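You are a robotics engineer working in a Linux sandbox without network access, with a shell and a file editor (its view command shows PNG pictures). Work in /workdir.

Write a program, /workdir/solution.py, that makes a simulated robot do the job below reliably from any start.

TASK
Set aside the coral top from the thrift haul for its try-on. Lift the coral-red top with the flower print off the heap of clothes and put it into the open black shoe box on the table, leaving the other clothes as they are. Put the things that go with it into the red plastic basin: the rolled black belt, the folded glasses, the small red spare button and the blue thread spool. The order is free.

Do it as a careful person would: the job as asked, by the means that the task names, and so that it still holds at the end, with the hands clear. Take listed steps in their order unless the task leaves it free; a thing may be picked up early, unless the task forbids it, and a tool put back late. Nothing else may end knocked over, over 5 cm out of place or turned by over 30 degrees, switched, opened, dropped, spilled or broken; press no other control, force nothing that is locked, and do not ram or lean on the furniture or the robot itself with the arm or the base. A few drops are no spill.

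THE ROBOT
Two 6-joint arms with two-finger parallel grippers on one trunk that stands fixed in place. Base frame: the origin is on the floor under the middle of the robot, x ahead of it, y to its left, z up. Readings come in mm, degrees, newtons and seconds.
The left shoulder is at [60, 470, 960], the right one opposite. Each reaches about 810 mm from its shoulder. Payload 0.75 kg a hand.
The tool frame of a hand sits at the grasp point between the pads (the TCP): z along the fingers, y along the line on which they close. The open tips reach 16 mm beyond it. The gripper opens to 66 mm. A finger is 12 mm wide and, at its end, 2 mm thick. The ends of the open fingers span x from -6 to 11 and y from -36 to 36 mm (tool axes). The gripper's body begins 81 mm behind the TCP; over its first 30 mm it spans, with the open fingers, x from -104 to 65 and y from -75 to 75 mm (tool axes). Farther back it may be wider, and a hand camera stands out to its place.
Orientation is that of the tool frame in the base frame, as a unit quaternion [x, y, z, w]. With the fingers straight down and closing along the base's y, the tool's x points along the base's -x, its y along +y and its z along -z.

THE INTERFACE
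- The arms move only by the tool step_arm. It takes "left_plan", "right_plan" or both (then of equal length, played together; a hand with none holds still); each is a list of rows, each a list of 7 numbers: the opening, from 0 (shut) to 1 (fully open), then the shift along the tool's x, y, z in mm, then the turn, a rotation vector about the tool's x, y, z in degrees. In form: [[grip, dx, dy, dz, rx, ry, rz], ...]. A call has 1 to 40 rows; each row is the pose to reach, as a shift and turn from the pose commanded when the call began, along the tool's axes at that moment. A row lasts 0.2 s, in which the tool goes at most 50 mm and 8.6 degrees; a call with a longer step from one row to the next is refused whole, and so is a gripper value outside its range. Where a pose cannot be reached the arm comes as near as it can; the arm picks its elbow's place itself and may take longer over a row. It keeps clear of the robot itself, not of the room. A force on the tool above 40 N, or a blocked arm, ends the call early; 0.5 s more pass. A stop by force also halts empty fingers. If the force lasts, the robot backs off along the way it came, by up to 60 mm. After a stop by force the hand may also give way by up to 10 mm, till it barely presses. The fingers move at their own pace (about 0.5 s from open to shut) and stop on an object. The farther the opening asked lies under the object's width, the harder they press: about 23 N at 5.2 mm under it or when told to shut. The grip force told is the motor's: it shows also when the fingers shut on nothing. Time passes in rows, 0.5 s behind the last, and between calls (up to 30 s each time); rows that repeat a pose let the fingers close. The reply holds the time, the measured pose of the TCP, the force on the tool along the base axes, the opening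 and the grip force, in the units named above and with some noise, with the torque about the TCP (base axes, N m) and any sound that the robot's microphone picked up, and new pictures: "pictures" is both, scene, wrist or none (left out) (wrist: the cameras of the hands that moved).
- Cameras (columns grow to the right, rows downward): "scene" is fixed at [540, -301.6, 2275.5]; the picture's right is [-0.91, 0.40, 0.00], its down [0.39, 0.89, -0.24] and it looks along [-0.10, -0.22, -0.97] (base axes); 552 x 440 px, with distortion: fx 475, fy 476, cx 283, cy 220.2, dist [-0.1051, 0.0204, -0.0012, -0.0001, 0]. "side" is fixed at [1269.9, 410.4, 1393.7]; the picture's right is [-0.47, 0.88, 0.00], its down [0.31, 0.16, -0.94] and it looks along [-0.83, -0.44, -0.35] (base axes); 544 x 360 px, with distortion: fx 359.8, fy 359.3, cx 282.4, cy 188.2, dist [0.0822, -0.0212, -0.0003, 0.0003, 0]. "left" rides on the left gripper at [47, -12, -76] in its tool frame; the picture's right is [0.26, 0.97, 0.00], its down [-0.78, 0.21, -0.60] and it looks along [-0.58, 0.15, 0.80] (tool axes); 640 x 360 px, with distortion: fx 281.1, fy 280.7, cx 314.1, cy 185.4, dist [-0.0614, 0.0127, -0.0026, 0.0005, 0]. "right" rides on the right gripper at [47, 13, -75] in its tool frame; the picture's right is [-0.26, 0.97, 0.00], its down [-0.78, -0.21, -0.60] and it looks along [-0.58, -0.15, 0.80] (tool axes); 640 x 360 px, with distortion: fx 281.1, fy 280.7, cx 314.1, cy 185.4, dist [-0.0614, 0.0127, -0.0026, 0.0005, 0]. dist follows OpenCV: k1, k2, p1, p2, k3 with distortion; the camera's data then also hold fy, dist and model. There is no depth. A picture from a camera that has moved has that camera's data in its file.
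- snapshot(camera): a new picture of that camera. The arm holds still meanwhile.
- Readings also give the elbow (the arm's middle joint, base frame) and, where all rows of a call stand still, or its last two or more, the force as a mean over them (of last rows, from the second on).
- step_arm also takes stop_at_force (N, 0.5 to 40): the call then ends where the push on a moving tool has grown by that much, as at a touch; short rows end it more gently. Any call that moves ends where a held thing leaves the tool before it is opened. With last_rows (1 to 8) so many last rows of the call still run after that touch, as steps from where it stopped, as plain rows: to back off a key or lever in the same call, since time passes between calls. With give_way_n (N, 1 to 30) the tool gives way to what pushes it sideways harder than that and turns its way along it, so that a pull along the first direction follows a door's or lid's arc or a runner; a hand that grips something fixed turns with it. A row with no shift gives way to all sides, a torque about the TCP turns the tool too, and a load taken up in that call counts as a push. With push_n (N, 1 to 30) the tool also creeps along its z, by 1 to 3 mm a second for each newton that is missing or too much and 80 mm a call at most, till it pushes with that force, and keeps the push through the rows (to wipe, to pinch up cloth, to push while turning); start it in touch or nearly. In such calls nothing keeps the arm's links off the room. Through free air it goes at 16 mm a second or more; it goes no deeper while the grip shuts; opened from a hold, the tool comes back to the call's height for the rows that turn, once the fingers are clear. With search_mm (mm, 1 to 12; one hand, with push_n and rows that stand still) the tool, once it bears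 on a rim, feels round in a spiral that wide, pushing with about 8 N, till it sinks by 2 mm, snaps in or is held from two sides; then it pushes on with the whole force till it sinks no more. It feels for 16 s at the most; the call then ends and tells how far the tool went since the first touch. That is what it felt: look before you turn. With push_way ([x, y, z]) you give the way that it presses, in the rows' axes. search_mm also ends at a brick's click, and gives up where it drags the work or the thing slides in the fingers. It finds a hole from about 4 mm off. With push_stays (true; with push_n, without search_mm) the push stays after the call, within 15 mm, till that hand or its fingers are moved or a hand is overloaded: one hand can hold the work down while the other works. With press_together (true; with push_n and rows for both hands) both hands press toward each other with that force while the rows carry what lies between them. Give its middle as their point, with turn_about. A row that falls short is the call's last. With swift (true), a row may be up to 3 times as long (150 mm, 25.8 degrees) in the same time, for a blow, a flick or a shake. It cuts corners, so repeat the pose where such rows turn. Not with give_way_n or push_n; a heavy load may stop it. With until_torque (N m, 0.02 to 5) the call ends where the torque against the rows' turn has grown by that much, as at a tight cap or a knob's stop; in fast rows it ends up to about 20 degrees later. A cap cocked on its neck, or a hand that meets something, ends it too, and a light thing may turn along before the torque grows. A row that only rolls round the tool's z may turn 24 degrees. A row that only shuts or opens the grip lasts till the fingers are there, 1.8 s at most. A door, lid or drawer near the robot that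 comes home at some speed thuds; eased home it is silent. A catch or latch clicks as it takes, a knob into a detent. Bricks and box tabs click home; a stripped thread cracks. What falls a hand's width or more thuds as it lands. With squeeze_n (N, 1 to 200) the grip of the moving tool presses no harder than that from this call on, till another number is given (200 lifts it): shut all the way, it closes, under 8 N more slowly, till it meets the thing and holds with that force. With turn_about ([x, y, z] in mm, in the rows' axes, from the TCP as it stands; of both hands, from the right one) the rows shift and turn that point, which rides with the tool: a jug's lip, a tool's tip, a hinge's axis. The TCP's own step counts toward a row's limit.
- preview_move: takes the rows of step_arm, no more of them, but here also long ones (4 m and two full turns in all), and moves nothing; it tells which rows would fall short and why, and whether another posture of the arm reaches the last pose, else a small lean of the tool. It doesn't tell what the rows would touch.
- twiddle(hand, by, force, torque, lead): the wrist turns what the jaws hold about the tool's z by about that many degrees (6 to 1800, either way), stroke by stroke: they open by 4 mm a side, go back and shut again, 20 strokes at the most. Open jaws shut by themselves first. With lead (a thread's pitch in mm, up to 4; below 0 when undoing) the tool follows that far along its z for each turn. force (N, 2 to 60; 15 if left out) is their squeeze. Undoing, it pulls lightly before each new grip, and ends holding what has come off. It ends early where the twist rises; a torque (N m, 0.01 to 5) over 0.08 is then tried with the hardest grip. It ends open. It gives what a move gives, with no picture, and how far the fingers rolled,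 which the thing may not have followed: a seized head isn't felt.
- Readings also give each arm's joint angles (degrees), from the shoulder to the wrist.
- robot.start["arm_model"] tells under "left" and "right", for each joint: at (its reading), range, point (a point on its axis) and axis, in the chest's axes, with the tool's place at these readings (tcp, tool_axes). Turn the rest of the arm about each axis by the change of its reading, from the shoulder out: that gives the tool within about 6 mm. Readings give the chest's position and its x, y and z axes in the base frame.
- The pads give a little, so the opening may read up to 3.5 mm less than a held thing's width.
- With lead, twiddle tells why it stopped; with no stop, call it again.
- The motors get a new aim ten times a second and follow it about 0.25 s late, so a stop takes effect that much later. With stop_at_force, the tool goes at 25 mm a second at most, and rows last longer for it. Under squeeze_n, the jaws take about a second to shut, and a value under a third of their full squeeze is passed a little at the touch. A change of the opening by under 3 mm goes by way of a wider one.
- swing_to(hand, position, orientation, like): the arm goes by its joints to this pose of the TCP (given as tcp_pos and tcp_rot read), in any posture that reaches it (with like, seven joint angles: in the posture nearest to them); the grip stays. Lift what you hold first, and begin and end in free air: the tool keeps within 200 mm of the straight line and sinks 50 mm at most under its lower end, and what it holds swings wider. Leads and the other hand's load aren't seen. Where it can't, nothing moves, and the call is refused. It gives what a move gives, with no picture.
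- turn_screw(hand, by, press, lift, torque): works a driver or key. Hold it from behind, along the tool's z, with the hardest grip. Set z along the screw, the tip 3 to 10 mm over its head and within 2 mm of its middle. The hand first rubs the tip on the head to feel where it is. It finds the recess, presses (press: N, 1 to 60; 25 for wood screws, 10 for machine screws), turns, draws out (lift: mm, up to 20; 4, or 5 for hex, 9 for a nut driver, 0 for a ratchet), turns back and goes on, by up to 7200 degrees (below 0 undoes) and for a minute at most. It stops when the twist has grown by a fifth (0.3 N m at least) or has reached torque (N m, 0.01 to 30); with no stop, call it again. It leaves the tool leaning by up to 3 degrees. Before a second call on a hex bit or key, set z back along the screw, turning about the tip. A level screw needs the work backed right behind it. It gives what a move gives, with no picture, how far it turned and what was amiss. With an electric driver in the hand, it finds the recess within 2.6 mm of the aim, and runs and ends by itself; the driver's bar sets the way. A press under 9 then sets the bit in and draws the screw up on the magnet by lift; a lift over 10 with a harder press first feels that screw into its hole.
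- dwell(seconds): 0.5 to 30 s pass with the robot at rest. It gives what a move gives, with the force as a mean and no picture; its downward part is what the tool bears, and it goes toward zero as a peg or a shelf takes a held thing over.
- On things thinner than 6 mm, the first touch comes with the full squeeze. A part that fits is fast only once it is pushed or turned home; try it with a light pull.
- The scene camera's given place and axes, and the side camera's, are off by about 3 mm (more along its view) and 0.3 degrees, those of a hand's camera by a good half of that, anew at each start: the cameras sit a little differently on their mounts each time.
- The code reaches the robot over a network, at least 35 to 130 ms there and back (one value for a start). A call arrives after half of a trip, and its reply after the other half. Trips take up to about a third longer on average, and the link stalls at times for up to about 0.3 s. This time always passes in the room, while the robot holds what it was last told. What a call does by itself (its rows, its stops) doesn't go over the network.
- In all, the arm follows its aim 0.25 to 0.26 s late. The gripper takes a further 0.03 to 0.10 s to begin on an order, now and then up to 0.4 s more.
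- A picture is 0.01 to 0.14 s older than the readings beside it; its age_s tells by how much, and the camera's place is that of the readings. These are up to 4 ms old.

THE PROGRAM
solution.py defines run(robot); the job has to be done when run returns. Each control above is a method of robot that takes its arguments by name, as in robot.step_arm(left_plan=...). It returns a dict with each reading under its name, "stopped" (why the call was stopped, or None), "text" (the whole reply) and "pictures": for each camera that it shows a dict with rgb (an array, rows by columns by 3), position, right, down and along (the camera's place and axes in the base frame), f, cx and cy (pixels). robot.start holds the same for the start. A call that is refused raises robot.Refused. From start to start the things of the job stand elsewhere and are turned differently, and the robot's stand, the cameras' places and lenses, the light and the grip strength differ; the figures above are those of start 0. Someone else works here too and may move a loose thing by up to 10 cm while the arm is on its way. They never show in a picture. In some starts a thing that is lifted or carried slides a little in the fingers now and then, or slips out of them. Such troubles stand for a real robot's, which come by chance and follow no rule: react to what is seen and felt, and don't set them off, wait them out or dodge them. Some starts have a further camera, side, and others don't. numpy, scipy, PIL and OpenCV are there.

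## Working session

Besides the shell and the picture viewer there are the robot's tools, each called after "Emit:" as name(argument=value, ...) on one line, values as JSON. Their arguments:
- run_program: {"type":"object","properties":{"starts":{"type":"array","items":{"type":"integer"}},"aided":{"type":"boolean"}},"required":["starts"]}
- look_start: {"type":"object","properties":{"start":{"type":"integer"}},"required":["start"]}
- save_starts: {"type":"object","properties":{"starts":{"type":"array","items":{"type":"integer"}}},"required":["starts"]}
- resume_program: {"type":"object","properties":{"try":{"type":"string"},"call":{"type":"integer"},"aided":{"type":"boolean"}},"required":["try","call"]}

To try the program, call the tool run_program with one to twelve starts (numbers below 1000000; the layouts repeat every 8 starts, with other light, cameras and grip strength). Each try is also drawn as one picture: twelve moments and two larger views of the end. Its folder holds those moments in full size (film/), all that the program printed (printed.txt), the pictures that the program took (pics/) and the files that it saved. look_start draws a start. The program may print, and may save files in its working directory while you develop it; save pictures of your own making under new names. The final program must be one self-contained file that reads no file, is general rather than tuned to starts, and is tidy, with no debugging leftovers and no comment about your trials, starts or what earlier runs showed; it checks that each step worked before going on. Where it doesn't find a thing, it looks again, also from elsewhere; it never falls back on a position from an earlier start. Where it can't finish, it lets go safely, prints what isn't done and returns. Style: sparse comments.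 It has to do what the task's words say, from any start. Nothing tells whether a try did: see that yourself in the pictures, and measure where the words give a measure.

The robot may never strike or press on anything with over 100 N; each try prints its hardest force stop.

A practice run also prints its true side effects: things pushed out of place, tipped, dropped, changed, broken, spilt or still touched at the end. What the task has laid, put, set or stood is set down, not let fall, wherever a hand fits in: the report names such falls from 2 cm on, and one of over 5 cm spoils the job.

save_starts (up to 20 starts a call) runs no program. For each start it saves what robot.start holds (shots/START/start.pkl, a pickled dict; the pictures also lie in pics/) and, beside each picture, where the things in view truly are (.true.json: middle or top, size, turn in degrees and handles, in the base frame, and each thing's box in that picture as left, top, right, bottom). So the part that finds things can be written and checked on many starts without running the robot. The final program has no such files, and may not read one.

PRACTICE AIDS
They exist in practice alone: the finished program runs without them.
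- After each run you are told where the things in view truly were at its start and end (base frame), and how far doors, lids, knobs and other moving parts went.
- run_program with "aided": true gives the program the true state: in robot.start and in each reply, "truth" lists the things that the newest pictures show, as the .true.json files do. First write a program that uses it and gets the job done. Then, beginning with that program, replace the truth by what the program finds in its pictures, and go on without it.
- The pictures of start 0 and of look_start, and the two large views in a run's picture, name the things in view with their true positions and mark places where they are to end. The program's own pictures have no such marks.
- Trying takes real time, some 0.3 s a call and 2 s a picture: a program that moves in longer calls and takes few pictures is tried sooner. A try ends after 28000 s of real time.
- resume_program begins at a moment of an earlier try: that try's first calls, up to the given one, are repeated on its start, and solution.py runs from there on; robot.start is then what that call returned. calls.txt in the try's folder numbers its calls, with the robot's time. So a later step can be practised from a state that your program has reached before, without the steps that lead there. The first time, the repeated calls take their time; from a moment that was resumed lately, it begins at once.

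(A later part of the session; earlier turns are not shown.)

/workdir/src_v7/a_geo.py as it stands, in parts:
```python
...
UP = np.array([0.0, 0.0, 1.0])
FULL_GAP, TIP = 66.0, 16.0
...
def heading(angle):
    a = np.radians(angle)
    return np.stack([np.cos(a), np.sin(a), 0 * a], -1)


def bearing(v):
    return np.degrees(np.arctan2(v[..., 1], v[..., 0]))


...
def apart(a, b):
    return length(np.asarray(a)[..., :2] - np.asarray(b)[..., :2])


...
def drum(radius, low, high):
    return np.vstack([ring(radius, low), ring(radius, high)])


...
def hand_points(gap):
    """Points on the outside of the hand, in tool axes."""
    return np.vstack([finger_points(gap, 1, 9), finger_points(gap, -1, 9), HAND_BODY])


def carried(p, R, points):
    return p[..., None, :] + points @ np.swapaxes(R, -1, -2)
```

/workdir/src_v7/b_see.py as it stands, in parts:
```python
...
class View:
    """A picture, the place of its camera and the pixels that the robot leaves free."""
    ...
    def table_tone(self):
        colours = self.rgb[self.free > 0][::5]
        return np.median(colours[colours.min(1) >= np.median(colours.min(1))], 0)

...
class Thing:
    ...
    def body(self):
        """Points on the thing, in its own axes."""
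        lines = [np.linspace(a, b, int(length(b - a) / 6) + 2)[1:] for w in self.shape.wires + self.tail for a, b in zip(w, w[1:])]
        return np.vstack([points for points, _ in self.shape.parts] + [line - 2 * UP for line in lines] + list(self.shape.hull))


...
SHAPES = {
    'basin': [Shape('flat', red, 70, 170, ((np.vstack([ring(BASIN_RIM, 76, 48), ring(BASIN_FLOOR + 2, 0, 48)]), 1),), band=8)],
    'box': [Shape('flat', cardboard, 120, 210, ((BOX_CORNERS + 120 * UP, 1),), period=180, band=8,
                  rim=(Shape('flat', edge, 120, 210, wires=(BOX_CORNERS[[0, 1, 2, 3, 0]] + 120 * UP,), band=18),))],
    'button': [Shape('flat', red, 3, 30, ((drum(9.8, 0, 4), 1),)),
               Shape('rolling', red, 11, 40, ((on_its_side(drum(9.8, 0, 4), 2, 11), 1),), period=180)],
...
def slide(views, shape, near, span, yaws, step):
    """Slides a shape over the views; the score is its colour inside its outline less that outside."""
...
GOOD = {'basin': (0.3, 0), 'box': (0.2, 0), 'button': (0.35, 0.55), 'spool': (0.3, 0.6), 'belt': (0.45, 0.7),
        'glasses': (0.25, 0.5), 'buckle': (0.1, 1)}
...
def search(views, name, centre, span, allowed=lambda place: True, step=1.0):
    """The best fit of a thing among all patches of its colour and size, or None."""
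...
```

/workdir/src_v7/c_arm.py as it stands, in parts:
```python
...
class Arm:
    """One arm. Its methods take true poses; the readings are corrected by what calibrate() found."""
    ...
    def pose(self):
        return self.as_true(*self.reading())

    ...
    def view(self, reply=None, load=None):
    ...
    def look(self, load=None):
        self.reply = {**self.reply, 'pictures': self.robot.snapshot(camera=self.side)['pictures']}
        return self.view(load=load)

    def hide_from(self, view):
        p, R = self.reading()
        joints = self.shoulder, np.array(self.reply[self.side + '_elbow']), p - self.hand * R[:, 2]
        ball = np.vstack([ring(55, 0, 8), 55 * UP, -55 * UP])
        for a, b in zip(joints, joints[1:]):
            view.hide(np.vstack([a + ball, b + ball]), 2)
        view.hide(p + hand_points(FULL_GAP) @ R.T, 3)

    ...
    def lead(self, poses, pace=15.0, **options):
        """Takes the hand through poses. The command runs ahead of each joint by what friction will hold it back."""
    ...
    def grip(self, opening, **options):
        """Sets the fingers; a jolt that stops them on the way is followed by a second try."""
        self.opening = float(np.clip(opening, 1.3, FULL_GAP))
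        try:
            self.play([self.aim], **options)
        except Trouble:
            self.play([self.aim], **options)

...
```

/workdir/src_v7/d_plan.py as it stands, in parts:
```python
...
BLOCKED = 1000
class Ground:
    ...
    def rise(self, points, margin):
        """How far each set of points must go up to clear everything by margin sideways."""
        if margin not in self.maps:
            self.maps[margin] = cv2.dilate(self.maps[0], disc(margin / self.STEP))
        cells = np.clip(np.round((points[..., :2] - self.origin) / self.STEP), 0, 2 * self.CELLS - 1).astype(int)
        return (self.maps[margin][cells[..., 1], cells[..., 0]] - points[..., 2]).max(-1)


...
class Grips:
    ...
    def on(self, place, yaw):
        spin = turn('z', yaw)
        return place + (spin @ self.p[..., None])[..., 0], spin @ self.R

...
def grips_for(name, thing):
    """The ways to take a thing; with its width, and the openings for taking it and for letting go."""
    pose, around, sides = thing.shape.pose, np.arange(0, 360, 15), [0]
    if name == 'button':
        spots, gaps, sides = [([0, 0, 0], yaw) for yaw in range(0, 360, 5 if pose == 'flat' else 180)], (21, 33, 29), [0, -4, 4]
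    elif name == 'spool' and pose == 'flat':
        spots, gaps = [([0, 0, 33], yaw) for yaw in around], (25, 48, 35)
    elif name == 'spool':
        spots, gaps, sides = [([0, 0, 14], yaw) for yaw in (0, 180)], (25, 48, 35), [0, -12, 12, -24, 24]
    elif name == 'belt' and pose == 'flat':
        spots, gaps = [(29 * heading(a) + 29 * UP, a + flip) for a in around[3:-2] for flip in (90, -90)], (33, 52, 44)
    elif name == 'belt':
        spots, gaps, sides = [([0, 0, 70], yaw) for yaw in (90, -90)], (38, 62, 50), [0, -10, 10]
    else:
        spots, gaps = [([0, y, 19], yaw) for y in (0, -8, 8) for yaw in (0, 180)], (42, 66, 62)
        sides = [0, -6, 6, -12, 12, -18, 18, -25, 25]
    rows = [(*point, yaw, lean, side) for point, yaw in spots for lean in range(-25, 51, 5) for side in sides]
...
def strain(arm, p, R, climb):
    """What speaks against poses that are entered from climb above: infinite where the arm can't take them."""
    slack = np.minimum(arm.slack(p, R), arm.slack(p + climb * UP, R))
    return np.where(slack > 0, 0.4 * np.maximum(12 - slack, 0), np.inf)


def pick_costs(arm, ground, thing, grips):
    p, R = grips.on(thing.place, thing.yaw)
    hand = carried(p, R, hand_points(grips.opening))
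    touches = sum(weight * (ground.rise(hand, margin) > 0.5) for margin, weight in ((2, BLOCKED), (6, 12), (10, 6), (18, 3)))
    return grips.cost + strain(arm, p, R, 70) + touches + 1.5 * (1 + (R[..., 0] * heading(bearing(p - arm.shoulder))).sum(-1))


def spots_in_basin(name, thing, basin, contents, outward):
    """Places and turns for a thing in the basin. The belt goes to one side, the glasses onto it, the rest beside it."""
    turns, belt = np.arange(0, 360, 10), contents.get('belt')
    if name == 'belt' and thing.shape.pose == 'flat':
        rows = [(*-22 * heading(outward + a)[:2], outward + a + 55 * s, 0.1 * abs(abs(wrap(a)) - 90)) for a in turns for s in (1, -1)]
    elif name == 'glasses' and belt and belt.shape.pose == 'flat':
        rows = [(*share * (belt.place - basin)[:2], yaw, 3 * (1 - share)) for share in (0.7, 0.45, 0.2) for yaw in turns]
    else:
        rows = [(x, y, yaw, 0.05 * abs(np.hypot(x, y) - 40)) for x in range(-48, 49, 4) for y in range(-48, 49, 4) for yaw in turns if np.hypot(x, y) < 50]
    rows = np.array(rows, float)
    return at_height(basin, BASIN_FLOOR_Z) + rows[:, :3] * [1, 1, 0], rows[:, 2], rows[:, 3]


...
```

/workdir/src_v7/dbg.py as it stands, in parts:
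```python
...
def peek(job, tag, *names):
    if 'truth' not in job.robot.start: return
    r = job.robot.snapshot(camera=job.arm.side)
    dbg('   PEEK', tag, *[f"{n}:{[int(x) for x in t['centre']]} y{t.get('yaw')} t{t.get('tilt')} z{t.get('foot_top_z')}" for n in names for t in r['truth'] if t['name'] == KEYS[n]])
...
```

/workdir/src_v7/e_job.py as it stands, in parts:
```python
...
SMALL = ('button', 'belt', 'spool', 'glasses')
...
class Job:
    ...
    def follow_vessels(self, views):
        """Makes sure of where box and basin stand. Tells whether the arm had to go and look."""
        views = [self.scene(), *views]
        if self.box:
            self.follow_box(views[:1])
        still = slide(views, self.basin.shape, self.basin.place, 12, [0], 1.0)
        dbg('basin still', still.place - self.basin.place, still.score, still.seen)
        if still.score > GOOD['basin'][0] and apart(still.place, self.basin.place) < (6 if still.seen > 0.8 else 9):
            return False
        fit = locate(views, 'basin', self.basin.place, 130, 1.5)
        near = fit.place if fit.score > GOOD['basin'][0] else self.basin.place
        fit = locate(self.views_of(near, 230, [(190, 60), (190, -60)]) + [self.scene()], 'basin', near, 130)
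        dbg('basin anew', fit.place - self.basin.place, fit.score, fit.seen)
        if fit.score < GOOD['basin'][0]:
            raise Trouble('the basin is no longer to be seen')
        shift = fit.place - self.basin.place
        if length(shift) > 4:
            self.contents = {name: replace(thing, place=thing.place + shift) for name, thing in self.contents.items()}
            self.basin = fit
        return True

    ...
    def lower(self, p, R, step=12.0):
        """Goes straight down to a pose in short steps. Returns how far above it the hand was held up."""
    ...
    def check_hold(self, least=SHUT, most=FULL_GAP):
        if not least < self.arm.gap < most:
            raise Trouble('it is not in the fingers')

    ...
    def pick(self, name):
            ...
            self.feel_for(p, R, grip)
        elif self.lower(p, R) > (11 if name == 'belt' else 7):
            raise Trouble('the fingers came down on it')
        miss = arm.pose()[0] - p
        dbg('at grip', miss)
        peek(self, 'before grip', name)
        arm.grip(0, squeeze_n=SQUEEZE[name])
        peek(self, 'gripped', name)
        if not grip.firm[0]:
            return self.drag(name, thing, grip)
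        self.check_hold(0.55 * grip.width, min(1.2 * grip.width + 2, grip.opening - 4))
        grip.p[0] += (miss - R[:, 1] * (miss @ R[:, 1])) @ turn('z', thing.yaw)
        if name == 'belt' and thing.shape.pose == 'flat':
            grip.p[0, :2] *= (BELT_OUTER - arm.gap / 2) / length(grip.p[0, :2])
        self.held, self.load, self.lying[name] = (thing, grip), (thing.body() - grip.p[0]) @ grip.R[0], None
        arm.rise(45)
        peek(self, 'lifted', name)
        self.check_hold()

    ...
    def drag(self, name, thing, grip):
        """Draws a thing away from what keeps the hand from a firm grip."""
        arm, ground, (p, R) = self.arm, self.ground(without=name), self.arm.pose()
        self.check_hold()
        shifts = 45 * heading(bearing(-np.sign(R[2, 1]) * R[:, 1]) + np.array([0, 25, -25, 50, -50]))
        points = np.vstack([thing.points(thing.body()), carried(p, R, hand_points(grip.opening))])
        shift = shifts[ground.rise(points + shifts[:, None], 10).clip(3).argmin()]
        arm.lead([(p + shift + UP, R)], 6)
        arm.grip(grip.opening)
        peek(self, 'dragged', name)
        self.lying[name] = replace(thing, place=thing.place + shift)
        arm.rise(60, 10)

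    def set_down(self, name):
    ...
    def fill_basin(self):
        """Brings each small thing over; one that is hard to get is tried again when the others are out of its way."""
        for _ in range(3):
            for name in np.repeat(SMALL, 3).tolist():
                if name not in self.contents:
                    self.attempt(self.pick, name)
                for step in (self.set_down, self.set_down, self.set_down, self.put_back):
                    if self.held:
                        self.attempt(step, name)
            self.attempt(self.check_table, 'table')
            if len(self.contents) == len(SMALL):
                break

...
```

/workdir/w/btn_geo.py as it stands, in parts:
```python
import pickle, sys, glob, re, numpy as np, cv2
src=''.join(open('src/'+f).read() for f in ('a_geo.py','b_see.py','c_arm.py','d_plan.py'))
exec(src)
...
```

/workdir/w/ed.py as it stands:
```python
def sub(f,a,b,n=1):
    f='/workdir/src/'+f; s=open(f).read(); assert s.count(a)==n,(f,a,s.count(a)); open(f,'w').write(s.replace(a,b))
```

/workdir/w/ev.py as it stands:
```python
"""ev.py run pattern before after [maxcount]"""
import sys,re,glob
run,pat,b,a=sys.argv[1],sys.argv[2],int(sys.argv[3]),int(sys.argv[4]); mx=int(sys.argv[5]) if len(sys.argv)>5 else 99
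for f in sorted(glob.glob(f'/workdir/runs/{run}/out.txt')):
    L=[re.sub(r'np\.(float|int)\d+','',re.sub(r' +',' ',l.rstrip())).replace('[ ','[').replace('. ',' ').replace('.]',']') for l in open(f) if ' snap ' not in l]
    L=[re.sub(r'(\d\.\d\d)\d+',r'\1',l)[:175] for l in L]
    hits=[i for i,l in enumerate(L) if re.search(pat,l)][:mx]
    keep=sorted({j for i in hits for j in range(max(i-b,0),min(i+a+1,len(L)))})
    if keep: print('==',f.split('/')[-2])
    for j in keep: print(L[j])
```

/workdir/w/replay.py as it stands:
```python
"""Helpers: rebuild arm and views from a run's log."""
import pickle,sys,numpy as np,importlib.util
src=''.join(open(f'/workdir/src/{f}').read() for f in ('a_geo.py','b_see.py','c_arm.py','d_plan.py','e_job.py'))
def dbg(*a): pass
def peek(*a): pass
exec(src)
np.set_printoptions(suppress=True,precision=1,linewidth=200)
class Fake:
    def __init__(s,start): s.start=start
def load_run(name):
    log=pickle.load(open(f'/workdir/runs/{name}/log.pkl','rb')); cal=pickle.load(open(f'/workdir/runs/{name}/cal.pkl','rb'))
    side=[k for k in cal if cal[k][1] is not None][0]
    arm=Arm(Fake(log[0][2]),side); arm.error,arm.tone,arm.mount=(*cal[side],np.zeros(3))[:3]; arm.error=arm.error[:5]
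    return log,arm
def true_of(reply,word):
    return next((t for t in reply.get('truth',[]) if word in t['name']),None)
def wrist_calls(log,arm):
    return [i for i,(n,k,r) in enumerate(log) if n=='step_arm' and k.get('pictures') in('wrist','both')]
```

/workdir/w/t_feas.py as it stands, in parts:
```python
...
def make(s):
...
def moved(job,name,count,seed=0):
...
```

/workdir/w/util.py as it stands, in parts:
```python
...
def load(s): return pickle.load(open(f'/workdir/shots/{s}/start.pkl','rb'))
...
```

```bash
cd /workdir && cat > w/t_still.py <<'EOF'
import sys,glob,re; sys.path.insert(0,'/workdir/w')
from replay import *
from multiprocessing import Pool
LOAD={'button':drum(11,12,18),'belt':drum(70,-10,32),'spool':drum(15,-10,34),'glasses':np.array([[x,y,z] for x in(-70,70) for y in(-25,25) for z in(-22,22)])}
def one(run):
    cv2.setNumThreads(1); L=open(f'/workdir/runs/{run}/out.txt').read().split('\n'); log,arm=load_run(run); out=[]
    other=Arm(Fake(log[0][2]),'left' if arm.side=='right' else 'right')
    b=[l for l in L if l.startswith('basin [')][0]; v=[np.array([float(x) for x in m.split()]) for m in re.findall(r'\[([^\]]*)\]',b)]
    shift,place=v[1]-v[0],v[1]
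    for i,l in enumerate(L):
        if l.startswith('plan '): name=l.split()[1]
        if l.startswith('basin still') and re.search(r'snap (left|right)',L[i-3]) and 'snap scene' in L[i-2]:
            n=int(re.search(r'#(\d+)',L[i-3]).group(1)); k=n
            while log[k][0]=='snapshot': k-=1
            arm.reply={**log[k][2],'pictures':log[n][2]['pictures']}
            w=arm.view(load=LOAD[name]); s=View(log[n+1][2]['pictures']['scene']); arm.hide_from(s); other.hide_from(s); s.tone=s.table_tone(); s.eye=s.eye+shift
            sh=SHAPES['basin'][0]; row=[]
            for d in (0,30,50,90):
                row.append([slide([s,w],sh,place+d*heading(a),12,[0],1.0).score for a in ((0,) if d==0 else (0,90,180,270))])
            out.append((name,row))
    return out
if __name__=='__main__':
    runs=[d.split('/')[-1] for d in sorted(glob.glob('/workdir/runs/021_start*'))]
    with Pool(2) as p: R=sum(p.map(one,runs,1),[])
    for j,d in enumerate((0,30,50,90)):
        a=np.concatenate([r[j] for n,r in R]); print(d,np.round(100*np.percentile(a,[0,5,25,50,75,95,100])),'below .25: %.2f  .3: %.2f'%((a<0.25).mean(),(a<0.3).mean()))
EOF
time python3 w/t_still.py; python3 w/ev.py '021_start39' 'dragged' 9 2 2 | cut -c1-150
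```

```text
0 [11. 17. 52. 58. 71. 78. 81.] below .25: 0.08  .3: 0.08
30 [-11.  -0.   7.  12.  17.  26.  53.] below .25: 0.93  .3: 0.97
50 [-12.  -2.   2.   5.   9.  13.  18.] below .25: 1.00  .3: 1.00
90 [-8. -2.  0.  2.  3.  7. 10.] below .25: 1.00  .3: 1.00
== 021_start39
 #105 n3 t176 p=473,-526,811 miss=1.2,-0.8,-0.5 lag=3,2,3 F=2,0,6 g=66.1/0
 #106 n3 t177 p=472,-526,800 miss=0.7,-0.7,-0.5 lag=3,1,2 F=2,-0,7 g=66.1/0
 #107 n3 t178 p=471,-525,791 miss=-0.3,0.1,0.0 lag=3,1,2 F=2,-1,5 g=66.1/0
at grip [-0.3 0.1 0 ]
 PEEK before grip glasses:[460, -530, 781] y136.0 t0 z[760.0, 801.0]
 #109 n1 t180 p=471,-526,791 miss= lag=3,-0,3 F=3,-0,9 g=47.9/11
 PEEK gripped glasses:[465, -527, 781] y135.0 t0 z[760.0, 801.0]
 #111 n9 t183 p=504,-497,799 miss=2.2,-3.9,7.0 lag=1,-4,7 F=-15,-4,11 g=28.3/11
 #112 n1 t184 p=502,-493,793 miss= lag=-1,-0,1 F=-16,-2,3 g=66.1/0
 PEEK dragged glasses:[494, -501, 781] y135.0 t0 z[760.0, 801.0]
 #114 n9 t186 p=504,-493,852 miss=1.1,0.6,-1.2 lag=-4,0,-18 F=0,-0,-8 g=66.1/0
 #115 n13 t189 p=411,-471,905 miss=1.2,1.3,0.1 lag=1,2,-8 F=15,2,-2 g=66.1/0
real	0m17.681s
user	0m24.202s
sys	0m7.950s
```

```bash
cd /workdir && python3 - <<'EOF'
import sys; sys.path.insert(0,'w')
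from ed import sub
sub('e_job.py', """        if still.score > GOOD['basin'][0] and apart(still.place, self.basin.place) < (6 if still.seen > 0.8 else 9):
            return False
""", """        exact = still.score > GOOD['basin'][0] and apart(still.place, self.basin.place) < (6 if still.seen > 0.8 else 9)
        if exact or (self.held and still.score > 0.8 * GOOD['basin'][0]):
            return False
""")
sub('e_job.py', '''"""Makes sure of where box and basin stand. Tells whether the arm had to go and look."""''',
 '''"""Makes sure of where box and basin stand. Tells whether the arm had to go and look, which it avoids with a load."""''')
sub('d_plan.py', """    if name == 'button':
        pad[:, 0], pad[:, 2] = 3.2 + np.clip(0.22 * lean, -5.6, 5.6), TIP
    cost = 0.15 * abs(lean) + 0.3 * abs(side) if name != 'button' else 0.8 * abs(lean) + (2 + 0.2 * abs(lean)) * abs(side)
    # Glasses roll out of fingers that slant against the lean of the lenses.
    firm = (name != 'glasses') | ((point[1] == 0) & (R[:, 1, 2] < 0.15) & (R[:, 1, 2] > (-0.35 if pose == 'flat' else -0.15)))
""", """    cost, firm = 0.15 * abs(lean) + 0.3 * abs(side), np.full(len(R), True)
    if name == 'button':
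        pad[:, 0], pad[:, 2] = 3.2 + np.clip(0.22 * lean, -5.6, 5.6), TIP
        cost = np.maximum(0.8 * lean, -1.6 * lean) + (2 + 0.2 * abs(lean)) * abs(side)
        # Leaning fingers hold a flat button by their corners alone.
        firm = (pose != 'flat') | ((-5 <= lean) & (lean <= 10) & (side == 0))
    elif name == 'glasses':
        # Glasses roll out of fingers that slant against the lean of the lenses.
        firm = (point[1] == 0) & (R[:, 1, 2] < 0.15) & (R[:, 1, 2] > (-0.35 if pose == 'flat' else -0.15))
""")
sub('d_plan.py', """def spots_in_basin(""", '''def way_out(arm, ground, name, thing, p, R):
    """The clear shift along the table that best frees a thing, held at a pose, for a firm grip; or None."""
    grips = grips_for(name, thing)
    points = np.vstack([thing.points(thing.body()), carried(p, R, hand_points(grips.opening))]) + 3 * UP
    angles = np.arange(0, 360, 10) if name == 'button' else bearing(-np.sign(R[2, 1]) * R[:, 1]) + np.arange(-50, 51, 25)
    best, least = None, BLOCKED
    for distance, angle in product(range(45, 121, 15), angles):
        shift = distance * heading(angle)
        path = points + np.linspace(0.1, 1, 10)[:, None, None] * shift
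        cost = 0.15 * distance + strain(arm, p + shift, R, 60) + touches(ground, path).sum() / 4 + BLOCKED * (touches(ground, path) >= BLOCKED).any()
        if cost < least:
            cost += pick_costs(arm, ground, replace(thing, place=thing.place + shift), grips[grips.firm]).min()
        if cost < least:
            best, least = shift, cost
    return best


def spots_in_basin(''')
sub('d_plan.py', """def pick_costs(arm, ground, thing, grips):
    p, R = grips.on(thing.place, thing.yaw)
    hand = carried(p, R, hand_points(grips.opening))
    touches = sum(weight * (ground.rise(hand, margin) > 0.5) for margin, weight in ((2, BLOCKED), (6, 12), (10, 6), (18, 3)))
    return grips.cost + strain(arm, p, R, 70) + touches + 1.5 * (1 + (R[..., 0] * heading(bearing(p - arm.shoulder))).sum(-1))
""", '''def crowding(ground, points):
    """What speaks against sets of points for their nearness to things."""
    return sum(weight * (ground.rise(points, margin) > 0.5) for margin, weight in ((2, BLOCKED), (6, 12), (10, 6), (18, 3)))


def pick_costs(arm, ground, thing, grips):
    p, R = grips.on(thing.place, thing.yaw)
    hand = carried(p, R, hand_points(grips.opening))
    return grips.cost + strain(arm, p, R, 70) + crowding(ground, hand) + 1.5 * (1 + (R[..., 0] * heading(bearing(p - arm.shoulder))).sum(-1))
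''')
sub('d_plan.py', """        path = points + np.linspace(0.1, 1, 10)[:, None, None] * shift
        cost = 0.15 * distance + strain(arm, p + shift, R, 60) + touches(ground, path).sum() / 4 + BLOCKED * (touches(ground, path) >= BLOCKED).any()
""", """        crowded = crowding(ground, points + np.linspace(0.1, 1, 10)[:, None, None] * shift)
        cost = 0.15 * distance + strain(arm, p + shift, R, 60) + crowded.max() + crowded.mean()
""")
sub('e_job.py', """        if not grip.firm[0]:
            return self.drag(name, thing, grip)
""", """        if not grip.firm[0] and self.drag(name, thing, grip):
            return
""")
sub('e_job.py', '''        """Draws a thing away from what keeps the hand from a firm grip."""
        arm, ground, (p, R) = self.arm, self.ground(without=name), self.arm.pose()
        self.check_hold()
        shifts = 45 * heading(bearing(-np.sign(R[2, 1]) * R[:, 1]) + np.array([0, 25, -25, 50, -50]))
        points = np.vstack([thing.points(thing.body()), carried(p, R, hand_points(grip.opening))])
        shift = shifts[ground.rise(points + shifts[:, None], 10).clip(3).argmin()]
        arm.lead([(p + shift + UP, R)], 6)
        arm.grip(grip.opening)
        peek(self, 'dragged', name)
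        self.lying[name] = replace(thing, place=thing.place + shift)
        arm.rise(60, 10)
''', '''        """Draws a thing away from what keeps the hand from a firm grip. Tells whether there was a way to."""
        arm, (p, R) = self.arm, grip[0].on(thing.place, thing.yaw)
        self.check_hold()
        shift = way_out(arm, self.ground(without=name), name, thing, p, R)
        dbg('shift', shift)
        if shift is None:
            return False
        arm.lead([(p + 4 * UP, R), (p + shift + 4 * UP, R)], 6)
        self.lower(p + shift, R)
        peek(self, 'dragged', name)
        arm.grip(grip.opening)
        self.lying[name] = replace(thing, place=thing.place + shift)
        arm.rise(60, 10)
        return True
''')
sub('e_job.py', "np.repeat(SMALL, 3)", "np.repeat(SMALL, 4)")
EOF
cat > w/t_out.py <<'EOF'
from t_feas import *
rows=np.array([(yaw,lean,side) for yaw in range(0,360,5) for lean in range(-25,51,5) for side in (0,-4,4)])
def show(job,name,t,tag):
    ground=job.ground(name); g=grips_for(name,t); c=pick_costs(job.arm,ground,t,g); i=c.argmin()
    txt=f'{tag} {name} r={apart(t.place,job.arm.shoulder):.0f} b={apart(t.place,job.basin.place):.0f} cost {c[i]:.0f} firm {g.firm[i]} {rows[i,1:] if name=="button" else ""}'
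    if not g.firm[i] and c[i]<BLOCKED:
        t0=time.time(); sh=way_out(job.arm,ground,name,t,*g[i].on(t.place,t.yaw)); txt+=f' shift {sh} {time.time()-t0:.1f}s'
        if sh is not None:
            t2=replace(t,place=t.place+sh); c=pick_costs(job.arm,ground,t2,g); i=c.argmin(); txt+=f' -> {t2.place[:2]} cost {c[i]:.0f} firm {g.firm[i]} {rows[i,1:] if name=="button" else ""}'
    print(txt)
for s in (0,9,10,3,12,5,14,7):
    job=make(s)
    if 'button' in job.lying: show(job,'button',job.lying['button'],s)
    t=job.lying.get('glasses'); job.lying={}
    if t: show(job,'glasses',t,s)
EOF
cd w && python3 t_out.py
```

```text
0 button r=626 b=124 cost 90 firm False [30  0] shift [-98.7  35.9   0. ] 0.2s -> [ 560.3 -617.1] cost 18 firm True [10  0]
0 glasses r=485 b=222 cost 1 firm True 
9 button r=410 b=254 cost 0 firm True [0 0]
9 glasses r=352 b=244 cost 5 firm True 
10 button r=502 b=182 cost 0 firm True [0 0]
10 glasses r=293 b=244 cost 5 firm True 
3 button r=495 b=142 cost 59 firm False [20  0] shift [-46.   38.6   0. ] 0.3s -> [494.  629.6] cost 0 firm True [0 0]
3 glasses r=348 b=296 cost 1 firm True 
12 button r=501 b=177 cost 0 firm True [0 0]
12 glasses r=352 b=244 cost 5 firm True 
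5 button r=485 b=137 cost 61 firm False [20  0] shift [28.9 34.5  0. ] 0.2s -> [ 551.9 -580.5] cost 0 firm True [0 0]
5 glasses r=403 b=304 cost 0 firm True 
14 button r=540 b=129 cost 4 firm True [0 0]
14 glasses r=344 b=251 cost 5 firm True 
7 button r=619 b=135 cost 68 firm False [25  0] shift [-34.5  28.9   0. ] 0.3s -> [ 621.5 -608.1] cost 3 firm True [0 0]
7 glasses r=404 b=241 cost 47 firm False  shift [42.  16.1  0. ] 0.0s -> [ 502.  -513.9] cost 0 firm True 
```

```bash
cd /workdir/w && cat > t_out2.py <<'EOF'
from t_feas import *
from collections import Counter
def one(a):
    s,name=a; cv2.setNumThreads(1); job=make(s); n=Counter()
    if name not in job.lying: return ''
    for t in moved(job,name,30):
        if name=='glasses': job.lying={}
        ground=job.ground(name); g=grips_for(name,t); c=pick_costs(job.arm,ground,t,g); i=c.argmin()
        if c[i]>=BLOCKED: n['blocked']+=1
        elif g.firm[i]: n['firm']+=1
        else: n['drag' if way_out(job.arm,ground,name,t,*g[i].on(t.place,t.yaw)) is not None else 'lift anyway']+=1
    return f'{s} {name} {dict(n)}'
if __name__=='__main__':
    with Pool(2) as p: print('\n'.join(p.map(one,[(s,n) for n in ('button','glasses') for s in (0,10,3,12,5,14,7)],1)))
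EOF
time python3 t_out2.py; cd ..; cat > src/var.py <<'EOF'
VARIANTS = {}
Job.fill_box = lambda self: None
EOF
./build.sh a_geo.py b_see.py c_arm.py d_plan.py e_job.py dbg.py var.py
```

```text
0 button {'lift anyway': 11, 'blocked': 10, 'firm': 9}
10 button {'firm': 30}
3 button {'firm': 23, 'drag': 7}
12 button {'firm': 28, 'drag': 2}
5 button {'firm': 23, 'drag': 7}
14 button {'firm': 24, 'drag': 5, 'blocked': 1}
7 button {'firm': 10, 'drag': 15, 'lift anyway': 5}
0 glasses {'firm': 30}
10 glasses {'firm': 25, 'drag': 2, 'blocked': 3}
3 glasses {'firm': 30}
12 glasses {'firm': 25, 'drag': 2, 'blocked': 3}
5 glasses {'firm': 30}
14 glasses {'firm': 24, 'drag': 3, 'blocked': 3}
7 glasses {'firm': 25, 'drag': 5}
built
real	0m27.958s
user	0m53.022s
sys	0m1.727s
```

```bash
cd /workdir && ls && cat src/var.py && cat build.sh final.sh && wc -l src/*.py solution.py
```

```text
__pycache__
build.sh
final.sh
pics
runs
shots
solution.py
src
src_v1
src_v2
src_v3
src_v4
src_v5
src_v6
src_v7
start0
w
VARIANTS = {}
Job.fill_box = lambda self: None
#!/bin/bash
# usage: build.sh part... ; concatenates into solution.py
cd /workdir/src && cat "$@" > /workdir/solution.py && python3 -m py_compile /workdir/solution.py && echo built
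#!/bin/bash
cd /workdir/src && cat a_geo.py b_see.py c_arm.py d_plan.py e_job.py | grep -v '^ *\(dbg\|peek\)(' > /workdir/solution.py && python3 -m py_compile /workdir/solution.py && ! grep -n 'dbg\|peek' /workdir/solution.py && echo final built
   103 src/a_geo.py
   318 src/b_see.py
   263 src/c_arm.py
   190 src/d_plan.py
    61 src/dbg.py
   591 src/e_job.py
    20 src/p_survey.py
     2 src/var.py
  1528 solution.py
  3076 total
```

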